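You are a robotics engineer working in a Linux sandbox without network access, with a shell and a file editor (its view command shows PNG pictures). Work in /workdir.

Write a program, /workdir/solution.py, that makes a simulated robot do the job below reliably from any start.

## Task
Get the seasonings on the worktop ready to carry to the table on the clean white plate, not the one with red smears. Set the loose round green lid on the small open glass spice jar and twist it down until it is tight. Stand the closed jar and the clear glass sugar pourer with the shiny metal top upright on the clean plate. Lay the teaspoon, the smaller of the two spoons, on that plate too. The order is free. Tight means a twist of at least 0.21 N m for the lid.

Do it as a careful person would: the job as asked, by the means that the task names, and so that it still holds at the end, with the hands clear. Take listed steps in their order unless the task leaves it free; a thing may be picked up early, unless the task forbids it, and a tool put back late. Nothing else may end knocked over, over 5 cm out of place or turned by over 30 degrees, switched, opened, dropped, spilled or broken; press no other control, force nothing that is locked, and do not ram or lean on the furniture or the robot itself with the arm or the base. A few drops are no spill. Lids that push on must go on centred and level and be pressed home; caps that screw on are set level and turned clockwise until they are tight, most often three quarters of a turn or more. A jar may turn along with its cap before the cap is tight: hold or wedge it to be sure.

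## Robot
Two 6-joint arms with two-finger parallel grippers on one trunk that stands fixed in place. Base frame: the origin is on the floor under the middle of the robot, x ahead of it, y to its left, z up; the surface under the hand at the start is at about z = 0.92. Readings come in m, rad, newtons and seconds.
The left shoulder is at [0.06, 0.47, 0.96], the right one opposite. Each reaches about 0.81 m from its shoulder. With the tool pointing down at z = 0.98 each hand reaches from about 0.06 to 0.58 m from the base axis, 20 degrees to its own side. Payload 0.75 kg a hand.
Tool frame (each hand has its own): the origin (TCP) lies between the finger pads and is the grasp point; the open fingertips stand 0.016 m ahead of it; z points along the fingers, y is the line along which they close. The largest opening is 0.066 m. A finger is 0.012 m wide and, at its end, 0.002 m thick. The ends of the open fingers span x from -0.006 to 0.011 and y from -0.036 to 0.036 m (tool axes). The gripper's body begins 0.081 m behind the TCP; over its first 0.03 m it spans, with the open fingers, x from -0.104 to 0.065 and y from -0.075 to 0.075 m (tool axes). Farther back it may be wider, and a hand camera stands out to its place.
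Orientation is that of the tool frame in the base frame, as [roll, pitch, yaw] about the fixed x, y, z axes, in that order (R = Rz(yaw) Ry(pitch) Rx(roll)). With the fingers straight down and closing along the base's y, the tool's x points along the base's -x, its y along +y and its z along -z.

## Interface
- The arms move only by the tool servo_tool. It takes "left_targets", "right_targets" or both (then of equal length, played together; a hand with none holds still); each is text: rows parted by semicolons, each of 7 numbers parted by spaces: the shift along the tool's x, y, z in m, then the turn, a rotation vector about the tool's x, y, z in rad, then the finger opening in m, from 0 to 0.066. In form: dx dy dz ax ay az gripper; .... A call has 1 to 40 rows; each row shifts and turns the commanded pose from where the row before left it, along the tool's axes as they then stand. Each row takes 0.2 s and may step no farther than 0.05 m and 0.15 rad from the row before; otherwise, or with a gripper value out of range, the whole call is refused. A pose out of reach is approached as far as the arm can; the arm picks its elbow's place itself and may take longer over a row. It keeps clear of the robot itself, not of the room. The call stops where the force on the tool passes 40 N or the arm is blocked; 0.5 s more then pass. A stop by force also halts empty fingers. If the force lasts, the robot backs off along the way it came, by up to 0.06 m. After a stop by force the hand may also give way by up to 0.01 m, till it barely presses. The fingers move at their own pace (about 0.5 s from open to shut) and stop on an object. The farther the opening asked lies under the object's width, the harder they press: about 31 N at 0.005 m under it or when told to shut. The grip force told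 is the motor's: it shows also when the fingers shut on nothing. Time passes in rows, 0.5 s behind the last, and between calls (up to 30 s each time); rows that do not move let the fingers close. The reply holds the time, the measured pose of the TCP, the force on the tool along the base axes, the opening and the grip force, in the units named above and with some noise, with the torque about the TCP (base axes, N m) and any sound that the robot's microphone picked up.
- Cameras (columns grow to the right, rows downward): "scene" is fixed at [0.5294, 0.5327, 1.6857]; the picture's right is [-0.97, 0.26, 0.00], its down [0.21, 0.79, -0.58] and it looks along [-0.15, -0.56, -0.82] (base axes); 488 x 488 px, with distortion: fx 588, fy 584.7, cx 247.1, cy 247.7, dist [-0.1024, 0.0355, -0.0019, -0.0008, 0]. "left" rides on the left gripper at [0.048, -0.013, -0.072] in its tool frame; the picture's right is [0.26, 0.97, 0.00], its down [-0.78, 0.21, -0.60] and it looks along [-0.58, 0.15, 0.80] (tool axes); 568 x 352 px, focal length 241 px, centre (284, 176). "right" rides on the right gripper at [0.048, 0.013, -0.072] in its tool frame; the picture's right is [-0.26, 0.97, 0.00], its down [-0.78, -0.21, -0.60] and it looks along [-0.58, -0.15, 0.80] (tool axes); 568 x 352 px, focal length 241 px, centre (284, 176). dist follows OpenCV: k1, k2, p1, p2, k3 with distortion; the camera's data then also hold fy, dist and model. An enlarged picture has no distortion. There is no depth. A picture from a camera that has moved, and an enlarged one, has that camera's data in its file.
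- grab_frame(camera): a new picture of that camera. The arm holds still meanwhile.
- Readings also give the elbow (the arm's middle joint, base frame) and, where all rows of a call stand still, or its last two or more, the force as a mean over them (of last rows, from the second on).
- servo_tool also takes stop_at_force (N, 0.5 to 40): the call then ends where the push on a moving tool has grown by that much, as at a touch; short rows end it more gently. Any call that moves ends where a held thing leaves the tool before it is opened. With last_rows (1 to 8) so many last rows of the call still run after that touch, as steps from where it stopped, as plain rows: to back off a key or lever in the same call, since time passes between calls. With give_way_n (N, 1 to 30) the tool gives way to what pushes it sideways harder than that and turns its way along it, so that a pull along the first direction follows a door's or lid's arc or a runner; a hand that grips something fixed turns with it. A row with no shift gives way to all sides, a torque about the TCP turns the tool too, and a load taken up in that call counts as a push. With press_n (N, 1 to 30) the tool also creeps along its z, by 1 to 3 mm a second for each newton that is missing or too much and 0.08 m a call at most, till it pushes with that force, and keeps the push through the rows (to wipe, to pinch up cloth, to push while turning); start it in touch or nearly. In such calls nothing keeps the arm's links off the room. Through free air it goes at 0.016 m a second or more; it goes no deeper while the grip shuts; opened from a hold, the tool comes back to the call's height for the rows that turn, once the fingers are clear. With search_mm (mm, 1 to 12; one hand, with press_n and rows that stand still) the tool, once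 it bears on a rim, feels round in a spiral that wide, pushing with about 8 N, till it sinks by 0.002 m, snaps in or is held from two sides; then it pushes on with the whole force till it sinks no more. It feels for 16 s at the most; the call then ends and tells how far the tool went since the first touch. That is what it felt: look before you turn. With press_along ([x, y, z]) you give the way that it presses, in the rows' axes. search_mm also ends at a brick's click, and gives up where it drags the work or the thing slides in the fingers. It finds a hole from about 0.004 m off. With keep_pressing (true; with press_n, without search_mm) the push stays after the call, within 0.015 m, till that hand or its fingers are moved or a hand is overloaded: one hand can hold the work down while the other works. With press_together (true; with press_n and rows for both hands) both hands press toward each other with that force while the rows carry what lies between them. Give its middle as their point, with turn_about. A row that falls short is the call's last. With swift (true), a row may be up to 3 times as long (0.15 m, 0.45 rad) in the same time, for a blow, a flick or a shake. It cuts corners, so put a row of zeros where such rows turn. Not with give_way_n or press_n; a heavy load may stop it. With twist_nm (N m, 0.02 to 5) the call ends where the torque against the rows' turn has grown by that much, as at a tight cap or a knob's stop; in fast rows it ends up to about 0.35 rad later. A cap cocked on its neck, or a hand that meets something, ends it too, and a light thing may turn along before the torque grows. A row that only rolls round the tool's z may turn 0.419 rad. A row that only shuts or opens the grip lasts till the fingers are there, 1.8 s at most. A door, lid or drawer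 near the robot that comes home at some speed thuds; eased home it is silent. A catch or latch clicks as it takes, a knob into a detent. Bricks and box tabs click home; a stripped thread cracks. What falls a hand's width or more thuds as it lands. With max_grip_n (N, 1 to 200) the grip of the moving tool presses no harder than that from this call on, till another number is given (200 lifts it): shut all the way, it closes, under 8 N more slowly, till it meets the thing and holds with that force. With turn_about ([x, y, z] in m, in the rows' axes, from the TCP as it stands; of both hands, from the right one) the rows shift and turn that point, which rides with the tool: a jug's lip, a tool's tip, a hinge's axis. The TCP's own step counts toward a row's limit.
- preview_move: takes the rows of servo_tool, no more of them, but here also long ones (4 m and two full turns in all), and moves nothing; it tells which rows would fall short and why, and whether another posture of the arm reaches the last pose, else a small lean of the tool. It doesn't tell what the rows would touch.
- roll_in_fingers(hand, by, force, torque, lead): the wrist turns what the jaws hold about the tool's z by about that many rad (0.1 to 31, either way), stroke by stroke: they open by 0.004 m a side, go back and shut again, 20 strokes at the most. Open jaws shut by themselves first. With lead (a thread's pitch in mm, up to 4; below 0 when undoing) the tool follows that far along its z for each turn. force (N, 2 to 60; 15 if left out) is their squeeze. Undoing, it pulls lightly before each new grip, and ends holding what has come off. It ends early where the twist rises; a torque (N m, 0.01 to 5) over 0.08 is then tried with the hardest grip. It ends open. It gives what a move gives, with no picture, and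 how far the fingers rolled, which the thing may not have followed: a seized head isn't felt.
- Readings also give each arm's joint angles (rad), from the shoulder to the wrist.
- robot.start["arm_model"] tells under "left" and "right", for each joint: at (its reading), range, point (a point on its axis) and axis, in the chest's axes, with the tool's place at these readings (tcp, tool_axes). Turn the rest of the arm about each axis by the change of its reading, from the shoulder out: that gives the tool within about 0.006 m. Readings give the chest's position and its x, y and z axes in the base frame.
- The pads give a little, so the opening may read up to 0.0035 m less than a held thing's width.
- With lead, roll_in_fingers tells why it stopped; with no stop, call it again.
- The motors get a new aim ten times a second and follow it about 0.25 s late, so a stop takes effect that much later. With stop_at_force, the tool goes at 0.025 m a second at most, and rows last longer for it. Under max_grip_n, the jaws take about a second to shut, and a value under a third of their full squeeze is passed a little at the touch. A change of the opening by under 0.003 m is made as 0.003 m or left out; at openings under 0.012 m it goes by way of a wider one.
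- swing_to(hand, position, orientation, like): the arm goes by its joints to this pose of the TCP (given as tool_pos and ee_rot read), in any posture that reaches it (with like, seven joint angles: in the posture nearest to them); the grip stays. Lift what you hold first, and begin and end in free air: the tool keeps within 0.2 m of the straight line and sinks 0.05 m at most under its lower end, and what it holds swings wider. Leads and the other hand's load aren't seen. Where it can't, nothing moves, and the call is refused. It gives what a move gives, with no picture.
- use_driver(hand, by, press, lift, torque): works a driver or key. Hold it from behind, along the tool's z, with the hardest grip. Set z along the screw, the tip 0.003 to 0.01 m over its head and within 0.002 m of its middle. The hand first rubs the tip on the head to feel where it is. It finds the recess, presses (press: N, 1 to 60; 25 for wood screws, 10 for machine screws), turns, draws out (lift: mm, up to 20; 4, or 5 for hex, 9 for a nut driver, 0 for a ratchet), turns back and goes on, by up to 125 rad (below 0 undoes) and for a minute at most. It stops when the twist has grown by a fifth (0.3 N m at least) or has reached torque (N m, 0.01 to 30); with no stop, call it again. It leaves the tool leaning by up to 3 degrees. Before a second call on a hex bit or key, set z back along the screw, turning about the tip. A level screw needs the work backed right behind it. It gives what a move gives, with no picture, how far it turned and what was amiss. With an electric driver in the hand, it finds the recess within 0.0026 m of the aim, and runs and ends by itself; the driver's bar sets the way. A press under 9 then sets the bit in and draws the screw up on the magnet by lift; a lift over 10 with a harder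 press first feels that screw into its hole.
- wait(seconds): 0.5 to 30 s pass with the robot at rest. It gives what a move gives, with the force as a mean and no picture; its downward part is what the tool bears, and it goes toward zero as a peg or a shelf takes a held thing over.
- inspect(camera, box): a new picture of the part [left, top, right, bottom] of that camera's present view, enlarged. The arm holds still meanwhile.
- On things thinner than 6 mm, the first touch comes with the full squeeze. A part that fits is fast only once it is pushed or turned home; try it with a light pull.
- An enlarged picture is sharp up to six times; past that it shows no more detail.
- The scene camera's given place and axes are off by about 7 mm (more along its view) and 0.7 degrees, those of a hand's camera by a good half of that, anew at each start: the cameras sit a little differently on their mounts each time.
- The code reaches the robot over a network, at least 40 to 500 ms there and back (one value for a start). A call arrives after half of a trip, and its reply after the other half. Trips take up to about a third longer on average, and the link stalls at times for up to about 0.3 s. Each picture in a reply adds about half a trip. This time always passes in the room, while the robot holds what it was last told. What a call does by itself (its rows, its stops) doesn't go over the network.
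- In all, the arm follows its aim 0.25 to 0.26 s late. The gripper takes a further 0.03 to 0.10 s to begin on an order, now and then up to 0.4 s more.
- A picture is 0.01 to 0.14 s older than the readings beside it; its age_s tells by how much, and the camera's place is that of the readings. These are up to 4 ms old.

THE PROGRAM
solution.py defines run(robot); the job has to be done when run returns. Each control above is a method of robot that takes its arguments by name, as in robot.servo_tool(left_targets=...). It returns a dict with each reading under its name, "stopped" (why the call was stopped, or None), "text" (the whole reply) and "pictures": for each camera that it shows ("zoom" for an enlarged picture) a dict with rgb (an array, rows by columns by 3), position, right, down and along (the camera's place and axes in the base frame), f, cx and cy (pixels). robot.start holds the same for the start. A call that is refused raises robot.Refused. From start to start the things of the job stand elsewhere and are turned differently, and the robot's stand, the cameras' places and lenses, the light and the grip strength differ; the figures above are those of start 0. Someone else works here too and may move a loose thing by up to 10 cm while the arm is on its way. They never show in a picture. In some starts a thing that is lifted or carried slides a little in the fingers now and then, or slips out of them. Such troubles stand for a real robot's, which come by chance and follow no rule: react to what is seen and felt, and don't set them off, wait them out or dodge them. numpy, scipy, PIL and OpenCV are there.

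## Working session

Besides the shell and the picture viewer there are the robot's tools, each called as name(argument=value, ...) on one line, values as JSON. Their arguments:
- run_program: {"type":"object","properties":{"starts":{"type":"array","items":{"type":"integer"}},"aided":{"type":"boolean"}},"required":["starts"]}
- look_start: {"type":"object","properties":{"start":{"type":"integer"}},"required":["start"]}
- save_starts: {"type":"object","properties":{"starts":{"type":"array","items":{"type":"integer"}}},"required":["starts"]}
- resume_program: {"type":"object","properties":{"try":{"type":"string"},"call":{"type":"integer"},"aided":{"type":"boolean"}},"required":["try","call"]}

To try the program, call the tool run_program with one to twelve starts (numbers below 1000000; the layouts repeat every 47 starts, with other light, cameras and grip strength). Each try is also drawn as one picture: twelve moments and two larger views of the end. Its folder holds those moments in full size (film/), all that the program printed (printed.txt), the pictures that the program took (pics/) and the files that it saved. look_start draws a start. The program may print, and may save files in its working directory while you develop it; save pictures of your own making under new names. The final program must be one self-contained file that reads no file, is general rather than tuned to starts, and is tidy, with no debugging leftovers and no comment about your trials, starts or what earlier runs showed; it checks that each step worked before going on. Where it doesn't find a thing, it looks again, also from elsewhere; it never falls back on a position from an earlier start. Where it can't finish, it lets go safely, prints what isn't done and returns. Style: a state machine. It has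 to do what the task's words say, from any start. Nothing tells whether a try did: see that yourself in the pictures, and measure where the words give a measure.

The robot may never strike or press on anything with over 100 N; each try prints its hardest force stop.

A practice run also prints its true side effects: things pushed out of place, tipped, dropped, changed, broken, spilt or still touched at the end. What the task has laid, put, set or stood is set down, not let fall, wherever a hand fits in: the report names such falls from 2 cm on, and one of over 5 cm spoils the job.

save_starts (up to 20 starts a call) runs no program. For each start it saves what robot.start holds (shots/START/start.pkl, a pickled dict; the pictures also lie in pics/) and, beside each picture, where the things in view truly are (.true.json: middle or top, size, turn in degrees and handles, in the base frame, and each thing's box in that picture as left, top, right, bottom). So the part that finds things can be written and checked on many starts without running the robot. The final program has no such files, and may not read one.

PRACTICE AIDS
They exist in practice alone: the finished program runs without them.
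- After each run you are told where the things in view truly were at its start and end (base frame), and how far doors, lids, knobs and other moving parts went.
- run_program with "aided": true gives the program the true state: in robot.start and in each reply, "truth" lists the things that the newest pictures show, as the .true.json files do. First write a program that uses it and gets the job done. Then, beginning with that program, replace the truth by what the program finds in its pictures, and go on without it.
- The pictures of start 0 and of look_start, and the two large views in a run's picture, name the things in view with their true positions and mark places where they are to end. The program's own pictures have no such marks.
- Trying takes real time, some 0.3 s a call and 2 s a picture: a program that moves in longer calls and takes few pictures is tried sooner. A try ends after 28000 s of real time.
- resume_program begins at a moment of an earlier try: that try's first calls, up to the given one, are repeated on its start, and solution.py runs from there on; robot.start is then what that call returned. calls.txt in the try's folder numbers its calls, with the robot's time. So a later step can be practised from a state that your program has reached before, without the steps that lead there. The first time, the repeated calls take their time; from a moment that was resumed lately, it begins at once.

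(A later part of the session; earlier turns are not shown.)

```bash
cd /workdir && ls && ls src tools && wc -l src/*.py
```

```text
exp
final_candidate1.py
final_v1.py
pics
runs
shots
solution.py
src
src_ctx10
src_ctx5
src_ctx6
src_ctx7
src_ctx8
src_ctx9
start0
tools
view
src:
a_kin.py
b_arm.py
c_cal.py
d_find.py
e_plan.py
f_job.py

tools:
after_stats.py
again_eval.py
aims.py
align.py
ba.py
build.py
cands.py
cast.py
cast_plot.py
drops.py
dry.py
ds.py
ed.py
fit.py
found.py
geo.py
held_ds.py
kin.py
lib.py
margin.py
mc.py
mont.py
ov.py
pou_ds.py
pou_try.py
rd.py
regress.py
regress_show.py
replay_again.py
replay_review.py
resume.py
runner.py
scene_cal.py
scene_cal2.py
seat_ds.py
seat_stats.py
snapjob.py
stats_.py
stress.py
sum.py
svy.py
tr.py
  106 src/a_kin.py
  236 src/b_arm.py
  282 src/c_cal.py
  130 src/d_find.py
  395 src/e_plan.py
  570 src/f_job.py
 1719 total
```

```bash
cd /workdir && python3 tools/tr.py runs/050_start140 | tail -80
```

```text
111 207s shut jar width=41.3 miss=[-0.1 -0.6  0.3  0.4  0.3  0.1]
111 207s state take_lid
119 221s at grasp lid miss=[ 0.   1.  -0.7  0.3 -0.2  0.1] err=[-0.8 -0.2]
120 223s shut lid width=37.9 miss=[ 0.   0.1 -1.3  0.3 -0.1 -0.3]
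121 228s state seat_lid
124 230s lid lid score=0.945 shift=[ 0.6 -0.3  0. ] floor=0.108 err=[-0.   0.6] z119 tilt 0
127 234s over lid miss=[-0.1 -0.5 -0.7 -0.1  0.1  0.1]
128 servo_tool >> the right tool went since the first touch: [-0.002, -0.0018, -0.0121] | stopped in row 5 (right hand): it sank and bears again, or is held from two sides; the commanded pose is now the measured one
128 244s sought lid miss=[ -1.2  -1.  -18.6   0.1  -0.5  -0.2] sank=0.012 z98 tilt 0
130 248s state twist_lid
133 249s lid lid score=0.743 shift=[-1.7 -0.2  0. ] floor=0.089 err=[-0.9  1.3] z98 tilt 0
147 266s stroke lid torques=[2, 2, 12, 9, 9, 4, 4, 2, 2, 6] turned=1.742
149 269s state twist_lid
152 274s lid lid score=0.694 shift=[-2.2 -2.1  0. ] floor=0.086 err=[-0.4  0.4] z97 tilt 1
168 293s stroke lid torques=[7, 7, 8, 5, 5, 6, 5, 4, 5, 7] turned=3.483
170 297s state twist_lid
173 302s lid lid score=0.692 shift=[-2.2 -1.8  0. ] floor=0.085 err=[-0.5  0.7] z95 tilt 0
191 322s stroke lid torques=[2, 7, 4, 8, 9, 8, 25, 24, 29, 33, 35, 35, 39, 46] turned=5.083
197 338s state look_again
202 347s again jar score=0.741 shift=[-4.1  1.5  0. ] err=[-0.3  0. ] z50 tilt 0
202 347s state stand_jar
202 347s plan jar cost=3.149 left goal=[376. 173. -43.] p1.05
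215 367s at grasp jar miss=[ 1.4  0.1  0.8 -0.2 -0.2  0.2] err=[-0.3  0. ]
216 368s shut jar width=41.0 miss=[ 1.1 -0.7  1.9 -0.3 -0.2  0.1]
220 372s slide jar slide=0.0 best=0.502 none=0.502
224 375s slide jar slide=0.0 best=0.4 none=0.4
228 380s slide jar slide=0.0 best=0.408 none=0.408
228 380s carried jar width=41.0 miss=[ 2.1  0.8  6.8 -0.8 -0.7  0.3]
235 389s down jar width=41.0 miss=[ 1.9 -1.1  3.7 -0.8 -0.4 -0.1]
237 392s placed jar goal=[376. 173. -43.] z56 tilt 0
237 392s state look_again
242 399s again jar score=0.734 shift=[ 1.2 -1.   0. ] err=[-0.8 -0.5] z56 tilt 0
242 399s state stand_pourer
242 399s plan pourer cost=5.0 None goal=None None
242 399s plan pourer cost=5.0 None goal=None None
242 399s plan pourer cost=10.0 None goal=None None
242 399s plan pourer cost=5.419 left goal=[385. -50. -58.] p1.40
253 418s at grasp pourer miss=[ 0.7  0.3 -1.1  0.2 -0.  -0. ] err=[ 1.8 -1. ]
254 419s shut pourer width=24.0 miss=[ 0.5 -0.5 -2.7  0.2  0.   0. ]
255 servo_tool >> stopped in row 8 (left hand): the force on the tool passed its limit at 40 N (the readings are from after the stop); the commanded pose is now the measured one
257 servo_tool >> stopped in row 8 (left hand): the force on the tool passed its limit at 40 N (the readings are from after the stop); the commanded pose is now the measured one
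259 servo_tool >> stopped in row 7 (left hand): the force on the tool passed its limit at 40 N (the readings are from after the stop); the commanded pose is now the measured one
261 servo_tool >> stopped in row 7 (left hand): the force on the tool passed its limit at 40 N (the readings are from after the stop); the commanded pose is now the measured one
263 servo_tool >> stopped in row 7 (left hand): the force on the tool passed its limit at 40 N (the readings are from after the stop); the commanded pose is now the measured one
265 servo_tool >> stopped in row 8 (left hand): the force on the tool passed its limit at 40 N (the readings are from after the stop); the commanded pose is now the measured one
266 437s trouble 
266 437s state recover
270 442s down pourer width=23.8 miss=[ 0.7 -0.5 -1.6 -0.2 -0.5 -0.1]
272 445s placed pourer goal=[651. -17. -40.] z67 tilt 0
276 456s state look_again
279 456s again plate score=0.787 shift=[0.1 0.  0. ] err=[0.1 0. ] z10 tilt 0
282 456s again jar score=0.744 shift=[0.  0.1 0. ] err=[-0.8 -0.4] z56 tilt 0
285 456s again pourer score=0.713 shift=[ 2.5 -0.5  0. ] err=[ 2.3 -2.5] z67 tilt 0
288 456s again spoon score=0.662 shift=[ 0.   0.3 -2. ] err=[-0.1 -0.4] z16 tilt 19
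288 456s state stand_pourer
288 456s plan pourer cost=5.0 None goal=None None
288 456s plan pourer cost=5.0 None goal=None None
288 456s plan pourer cost=10.0 None goal=None None
288 456s plan pourer cost=6.677 left goal=[385. -50. -58.] p1.40
297 475s at grasp pourer miss=[ 0.3  0.8  0.8 -0.2 -0.3 -0. ] err=[ 2.3 -2.5]
298 476s shut pourer width=23.8 miss=[ 0.8  0.7  1.   0.2 -0.2  0.1]
299 483s carried pourer width=22.8 miss=[-0.2 -1.2 -2.3 -0.1 -0.2  0.2]
304 488s down pourer width=22.8 miss=[ 0.9  0.6  5.7 -1.3 -0.9  0.5]
306 491s placed pourer goal=[385. -50. -58.] z67 tilt 0
306 491s state look_again
311 499s again pourer score=0.822 shift=[ 3.  -0.7  0. ] err=[-0.1 -1.5] z67 tilt 0
311 499s state stand_pourer
311 499s plan pourer cost=2.056 left goal=[392. 108. -48.] p0.80
321 513s at grasp pourer miss=[ 0.6  0.3  0.2 -0.5 -0.2  0.3] err=[-0.1 -1.5]
322 515s shut pourer width=25.9 miss=[ 0.5  0.1 -0.1 -0.5 -0.3  0.2]
323 520s carried pourer width=25.9 miss=[ 1.4 -1.2 -0.4 -0.1 -0.1 -0.1]
328 525s down pourer width=25.9 miss=[ 0.6 -0.6  0.1 -0.6 -0.6 -0. ]
330 528s placed pourer goal=[392. 108. -48.] z74 tilt 0
330 528s state look_again
334 533s again pourer score=0.568 shift=[-3.3  2.3  0. ] err=[-1.7  1.5] z74 tilt 0
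334 533s state check
337 533s again plate score=0.75 shift=[-0.2  0.   0. ] err=[-0.1  0. ] z10 tilt 0
340 533s again jar score=0.705 shift=[ 1.8 -2.3  0. ] err=[ 1.  -2.7] z56 tilt 0
343 533s again pourer score=0.591 shift=[ 0.1 -1.   0. ] err=[-1.6  0.5] z74 tilt 0
346 533s again spoon score=0.64 shift=[ 1.  -3.9 -2. ] err=[ 0.9 -4.3] z16 tilt 19
```

```bash
cd /workdir && cat src/a_kin.py src/b_arm.py
```

```text
"""Puts the teaspoon, the sugar pourer and the closed spice jar on the clean plate.

The arms calibrate themselves on the grain of the worktop, find the things by their shapes
and colours in the hand cameras, and work through the job as a state machine (class Job).
Lengths are in m, angles in rad; poses are 4 x 4 matrices in the base frame.
"""
import collections
import contextlib
import copy
import itertools

import cv2
import numpy as np
from scipy import ndimage
from scipy.spatial.transform import Rotation

TABLE = 0.92
OPEN = 0.066
SHOULDER = {"left": np.array([0.06, 0.47, 0.96]), "right": np.array([0.06, -0.47, 0.96])}
UPPER_ARM, FOREARM, HAND, ELBOW_SET = 0.30594, 0.3, 0.1997, 0.1974
JOINT_LOW = np.array([-2.5, -1.7, 0.33, -2.0, -1.7, -2.93])
JOINT_HIGH = np.array([2.5, 1.25, 2.9, 2.0, 2.12, 2.93])
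UP = np.array([0.0, 0.0, 1.0])


# ---------------------------------------------------------------- geometry

def rot_y(a):
    c, s = np.cos(a), np.sin(a)
    return np.array([[c, 0, s], [0, 1, 0], [-s, 0, c]])


def rot_z(a):
    c, s = np.cos(a), np.sin(a)
    return np.array([[c, -s, 0], [s, c, 0], [0, 0, 1]])


def rot(vector):
    return cv2.Rodrigues(np.asarray(vector, float))[0]


def rotvec(matrix):
    return Rotation.from_matrix(matrix).as_rotvec()


def pose(position=(0, 0, 0), axes=np.eye(3)):
    out = np.eye(4)
    out[:3, :3], out[:3, 3] = axes, position
    return out


def apply(frame, points):
    return np.asarray(points) @ frame[:3, :3].T + frame[:3, 3]


def shifted(frame, shift):
    return pose(frame[:3, 3] + shift, frame[:3, :3])


def difference(a, b):
    """Shift and turn that lead from pose b to pose a, in base axes."""
    return np.r_[a[:3, 3] - b[:3, 3], rotvec(a[:3, :3] @ b[:3, :3].T)]


def wrap(angle):
    return (angle + np.pi) % (2 * np.pi) - np.pi


def heading(angle):
    return np.array([np.cos(angle), np.sin(angle), 0.0])


def tool_axes(azimuth, pitch, roll=0.0):
    """Fingers straight down at pitch 0, level toward the azimuth at pitch pi / 2."""
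    return rot_z(azimuth) @ rot_y(np.pi - pitch) @ rot_z(roll)


def forward(side, q):
    waist = rot_z(q[0])
    fore = waist @ rot_y(q[1] + q[2])
    axes = fore @ rot_z(q[3]) @ rot_y(q[4]) @ rot_z(q[5])
    upper = waist @ rot_y(q[1] + ELBOW_SET)
    return pose(SHOULDER[side] + UPPER_ARM * upper[:, 2] + FOREARM * fore[:, 2] + HAND * axes[:, 2], axes)


def inverse(side, frame, roll=0.0):
    """Joint angles for a tool pose, with the forearm's roll nearest to `roll`; None if it is too far."""
    wrist = frame[:3, 3] - HAND * frame[:3, 2] - SHOULDER[side]
    cosine = (wrist @ wrist - UPPER_ARM ** 2 - FOREARM ** 2) / (2 * UPPER_ARM * FOREARM)
    if abs(cosine) > 1:
        return None
    bend = np.arccos(cosine)
    waist = np.arctan2(wrist[1], wrist[0])
    upper = (np.arctan2(np.hypot(*wrist[:2]), wrist[2])
             - np.arctan2(FOREARM * np.sin(bend), UPPER_ARM + FOREARM * cosine))
    m = (rot_z(waist) @ rot_y(upper + bend)).T @ frame[:3, :3]
    s = 1 if m[:, 2] @ heading(roll) >= 0 else -1
    return np.array([waist, upper - ELBOW_SET, bend + ELBOW_SET, np.arctan2(s * m[1, 2], s * m[0, 2]),
                     s * np.arccos(np.clip(m[2, 2], -1, 1)), np.arctan2(s * m[2, 1], -s * m[2, 0])])


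def jacobian(function, x):
    base = function(x)
    return np.array([difference(function(x + 1e-5 * e), base) / 1e-5 for e in np.eye(len(x))]).T


# ---------------------------------------------------------------- arms

# What calibration finds for an arm: joint offsets, shift and turn of the camera on its mount,
# shift of the fingers on the wrist, shift and tilt of the arm's foot.
ERROR_SPREAD = np.array([0.012] * 3 + [0.045] * 3 + [0.004] * 3 + [0.005] * 3 + [0.001] * 3
                        + [0.004, 0.004, 0.002, 0.003, 0.003])
# How far a joint's command runs ahead of it when it turns forward and backward: a part from
# friction alone (rad) and a part that grows with the weight it bears (rad per N m).
LAG_FORWARD = np.array([[0.002, 0.006, 0.006, 0, 0.001, 0], [0, -0.0019, -0.0008, 0, -0.007, 0]])
LAG_BACKWARD = np.array([[-0.002, -0.016, 0.0, 0, -0.007, 0], [0, -0.0042, -0.0022, 0, -0.009, 0]])
LEAST_TURN, MOST_LEAD = np.array([0.001, 0.004, 0.001, 0, 0.001, 0]), 0.12
# With the elbow under this angle, the friction in the joints can read as enough force to stop a slow call.
STRAIGHT_ELBOW = 0.95
# The hand behind its fingers as boxes in tool axes: finger rail, camera, housing, wrist.
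HAND_BOXES = [((-0.03, 0.03), (-0.075, 0.075), (-0.111, -0.07)), ((0.02, 0.066), (-0.035, 0.035), (-0.1, -0.058)),
              ((-0.104, -0.03), (-0.03, 0.03), (-0.135, -0.085)), ((-0.035, 0.035), (-0.04, 0.04), (-0.24, -0.111))]
HAND_CORNERS = np.array([(0, 0.033, 0.016), (0, -0.033, 0.016)] + [c for b in HAND_BOXES for c in itertools.product(*b)])
FINGER_HULL = np.array([[0.01, 0, 0.016], [-0.001, 0, 0.016], [0.01, 0.002, 0.016], [0.029, 0, -0.042],
                        [0.029, 0.015, -0.042], [0.024, 0.035, -0.046], [-0.016, 0, -0.065], [-0.012, 0.06, -0.055]])


class SceneCamera:
    """The fixed camera, treated like one on a hand that never moves."""

    side, joints, width = "scene", None, 0.0
    spread = np.array([1e-6] * 6 + [0.008] * 3 + [0.012] * 3 + [1e-6] * 8)

    def __init__(self):
        self.errors = np.zeros(len(self.spread))
        self.wood, self.plain_view, self.trusted = [0.44, -0.04, 5.0], None, True

    @staticmethod
    def tool_at(joints, errors=None):
        return np.eye(4)


class Arm:
    """One arm, steered in true poses: it allows for its own errors and for the friction in its joints."""

    spread = ERROR_SPREAD

    def __init__(self, robot, side):
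        self.robot, self.side = robot, side
        self.errors = np.zeros(len(ERROR_SPREAD))
        self.grip, self.load = OPEN, 0.0
        self.wood, self.plain_view = [0.44, -0.04, 5.0], None
        self.note(robot.start)
        self.aim, self.adrift = self.joints, True

    def note(self, reply):
        self.reply = reply
        self.width = reply[self.side + "_gripper_width"]
        q = np.delete(reply[self.side + "_joint angles"], 2) * ([-1, 1, 1, -1, 1, -1] if self.side == "left" else 1)
        slopes = jacobian(lambda x: forward(self.side, x), q)[:3]
        self.joints = q + np.linalg.pinv(slopes) @ (reply[self.side + "_tool_pos"] - forward(self.side, q)[:3, 3])

    def foot(self, errors):
        tilt = rot([errors[18], errors[19], 0])
        return pose(errors[15:18] + SHOULDER[self.side] - tilt @ SHOULDER[self.side], tilt)

    def tool_at(self, joints, errors=None):
        errors = self.errors if errors is None else errors
        return self.foot(errors) @ forward(self.side, joints + errors[:6]) @ pose(errors[12:15])

    @property
    def tool(self):
        return self.tool_at(self.joints)

    def finger_hulls(self):
        return [apply(self.tool, (FINGER_HULL + [0, self.width / 2, 0]) * [1, side, 1]) for side in (-1, 1)]

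    def body_hulls(self):
        """Corners of the hand's parts, the forearm and the upper arm."""
        cube = 0.04 * np.array(list(itertools.product((-1, 1), repeat=3)))
        wrist, elbow = apply(self.tool, [0, 0, -HAND]), np.array(self.reply[self.side + "_elbow"])
        return ([apply(self.tool, list(itertools.product(*box))) for box in HAND_BOXES]
                + [np.r_[wrist + cube, elbow + 1.5 * cube], np.r_[elbow + 1.5 * cube, SHOULDER[self.side] + 2 * cube]])

    def azimuth(self, point):
        return np.arctan2(*(point[:2] - SHOULDER[self.side][:2])[::-1])

    def reach(self, point):
        return np.linalg.norm(point[:2] - SHOULDER[self.side][:2])

    def solve(self, target, margin=0.0, roll=0.0):
        """The joint readings at which the tool truly has this pose, or None if it is out of reach."""
        frame = np.linalg.inv(self.foot(self.errors)) @ target @ pose(-self.errors[12:15])
        q = inverse(self.side, frame, roll)
        if q is not None and abs(q[4]) < 0.35:
            # The wrist is nearly straight: keep the hand in the arm's plane, or the forearm would flip.
            turn = wrap(self.azimuth(frame[:3, 3]) - np.arctan2(frame[1, 2], frame[0, 2]))
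            q = inverse(self.side, pose(frame[:3, 3], rot_z(turn) @ frame[:3, :3])) if abs(turn) < 0.06 else None
        if q is None:
            return None
        q = q - self.errors[:6]
        return q if np.all(q > JOINT_LOW + margin) and np.all(q < JOINT_HIGH - margin) else None

    def lag(self, q, ways):
        """How far the commands must run ahead before the joints follow, each going its way."""
        arms = np.sin([q[1] + ELBOW_SET, q[1] + q[2], q[1] + q[2] + q[4]])
        shares = arms * (np.array([6.4, 3.8, 0.7]) + 9.8 * self.load * np.array([UPPER_ARM, FOREARM, HAND]))
        torque = np.array([0, shares.sum(), shares[1:].sum(), 0, shares[2], 0])
        return np.where(ways > 0, LAG_FORWARD[0] + LAG_FORWARD[1] * torque, LAG_BACKWARD[0] + LAG_BACKWARD[1] * torque)

    def send(self, aims):
        """Plays joint commands as rows of servo_tool; tells whether all of them ran."""
        rows, frame = [], forward(self.side, self.aim)
        for a, b in zip([self.aim] + aims, aims):
            step = difference(forward(self.side, b), forward(self.side, a))
            parts = int(max(np.linalg.norm(step[:3]) / 0.046, np.linalg.norm(step[3:]) / 0.142)) + 1
            for k in range(1, parts + 1):
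                target = forward(self.side, a + (b - a) * k / parts)
                row = np.linalg.inv(frame) @ target
                rows.append(" ".join(f"{v:.6f}" for v in (*row[:3, 3], *rotvec(row[:3, :3]), self.grip)))
                frame = target
        self.aim = aims[-1]
        for k in range(0, len(rows), 40):
            self.note(self.robot.servo_tool(**{self.side + "_targets": "; ".join(rows[k:k + 40])}))
            if self.reply["stopped"] or "out of reach" in self.reply["text"]:
                self.aim, self.adrift = self.joints, True
                return False
        return True

    def lead(self, path):
        """The commands that lead the joints along a path of readings, each ahead by its lag."""
        lead, turned, aims = np.clip(self.aim - self.joints, -MOST_LEAD, MOST_LEAD), self.joints, []
        for q in path:
            moving = abs(q - turned) >= LEAST_TURN
            lead = np.where(moving, self.lag(q, np.sign(q - turned)), lead)
            turned = np.where(moving, q, turned)
            aims.append(turned + lead)
        return aims

    def hasten(self, path):
        """The path with longer steps where the hand draws back from a straight elbow."""
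        kept = [self.joints]
        for q, after in zip(path, path[1:]):
            drawing_back = kept[-1][2] < q[2] < STRAIGHT_ELBOW and q[1] < kept[-1][1]
            if not drawing_back or np.linalg.norm(difference(self.tool_at(after), self.tool_at(kept[-1]))[:3]) > 0.04:
                kept.append(q)
        return kept[1:] + path[-1:]

    def follow(self, path):
        """Follows a path of readings, taking it up again after a stop that the posture explains: the servo falls
        short at a straight wrist, and friction reads as a large force at a straight elbow."""
        for _ in range(6):
            if self.send(self.lead(self.hasten(path))):
                return True
            if self.reply["stopped"] and not ("force" in self.reply["stopped"] and self.joints[2] < STRAIGHT_ELBOW):
                break
            self.anchor()
            path = path[np.argmin([np.linalg.norm(difference(self.tool_at(q), self.tool)) for q in path]):]
        return False

    def swing(self, target):
        """Goes to a pose joint by joint, for long ways high over the things."""
        start, end = self.joints, self.solve(target)
        step = difference(target, self.tool)
        count = max(np.linalg.norm(step[:3]) / 0.028, np.linalg.norm(step[3:]) / 0.1, abs(end - start).max() / 0.1)
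        for rise in np.arange(0, 0.4, 0.04):
            path = [start + s * (end - start) - [0, rise * np.sin(np.pi * s), 0, 0, 0, 0] for s in ease(count)]
            heights = [apply(self.tool_at(q), HAND_CORNERS)[:, 2].min() for q in path]
            if min(heights) > min(heights[0], heights[-1]) - 0.008:
                break
        return self.follow(path)

    def glide(self, targets, pace):
        """Goes through poses in straight lines, by `pace` a row."""
        corners = [self.tool] + list(targets)
        steps = [difference(b, a) for a, b in zip(corners, corners[1:])]
        marks = np.cumsum([0] + [max(np.linalg.norm(s[:3]), 0.15 * np.linalg.norm(s[3:]), 1e-6) for s in steps])
        path = [self.joints]
        for s in ease(marks[-1] / pace):
            k = min(np.searchsorted(marks, s * marks[-1]), len(steps)) - 1
            part = steps[k] * (s * marks[-1] - marks[k]) / (marks[k + 1] - marks[k])
            q = self.solve(pose(corners[k][:3, 3] + part[:3], rot(part[3:]) @ corners[k][:3, :3]), -0.05, path[-1][3])
            if q is not None:
                path.append(q)
        return self.follow(path[1:] or path)

    def settle(self, target, within=0.0013):
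        """Corrects what friction has left over; the sticky shoulder is moved only if it must be."""
        weights = np.array([1 / 0.0003] * 3 + [1 / 0.005] * 3)
        for near in within * np.array([1, 1, 1.2, 1.5, 1.9, 2.3, 2.7, 3]):
            miss = difference(target, self.tool)
            if np.linalg.norm(miss[:3]) < near and np.linalg.norm(miss[3:]) < 12 * near:
                break
            slopes = jacobian(self.tool_at, self.joints) * weights[:, None]
            for shoulder in (1 / 0.01, 1e5):
                damping = np.diag([10, shoulder, 10, 50, 10, 10]) ** 2
                change = np.linalg.solve(slopes.T @ slopes + damping, slopes.T @ (miss * weights))
                if abs(change[1]) > 0.004:
                    break
            ways = np.sign(change)
            slack = np.maximum(ways * (self.joints + self.lag(self.joints, ways) - self.aim) - LEAST_TURN / 2, 0)
            nudge = np.where(abs(change) >= LEAST_TURN, change + 0.8 * ways * slack * (LEAST_TURN > 0), 0)
            aim = self.aim + np.clip(nudge, -MOST_LEAD, MOST_LEAD)
            if not self.send([aim, aim]):
                break
        return np.linalg.norm(difference(target, self.tool)[:3])

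    def anchor(self):
        """Ties the command to the arm's present place, if a call has left it unknown."""
        if not self.adrift:
            return
        here = forward(self.side, self.joints)
        with contextlib.suppress(self.robot.Refused):
            self.note(self.robot.swing_to(hand=self.side, position=here[:3, 3].tolist(),
                                          orientation=Rotation.from_matrix(here[:3, :3]).as_euler("xyz").tolist(),
                                          like=list(self.reply[self.side + "_joint angles"])))
            aim = inverse(self.side, here, self.joints[3])
            self.aim, self.adrift = self.joints if aim is None else aim, False

    def roll(self, angle):
        """Turns the wrist alone; gives the torque that it then meets."""
        self.send([self.aim + [0, 0, 0, 0, 0, angle]])
        return -self.tool[:3, 2] @ self.reply[self.side + "_torque"]

    def seek(self):
        """Presses what the hand holds down on a rim and feels round till it sinks; gives how far it sank."""
        rows = "; ".join([f"0 0 0 0 0 0 {self.grip}"] * 5)
        self.note(self.robot.servo_tool(**{self.side + "_targets": rows}, press_n=8, search_mm=5))
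        self.aim, self.adrift = self.joints, True
        return -self.reply.get(f"the {self.side} tool went since the first touch", [0, 0, 0])[2]

    def set_grip(self, opening):
        self.grip = float(np.clip(opening, 0, OPEN))
        self.send([self.aim] * 2)


def ease(count):
    """Shares of a way that start and end gently, about `count` steps' worth."""
    t = np.linspace(0, 1, int(1.3 * count) + 3)[1:]
    return t - 0.8 * np.sin(2 * np.pi * t) / (2 * np.pi)
```

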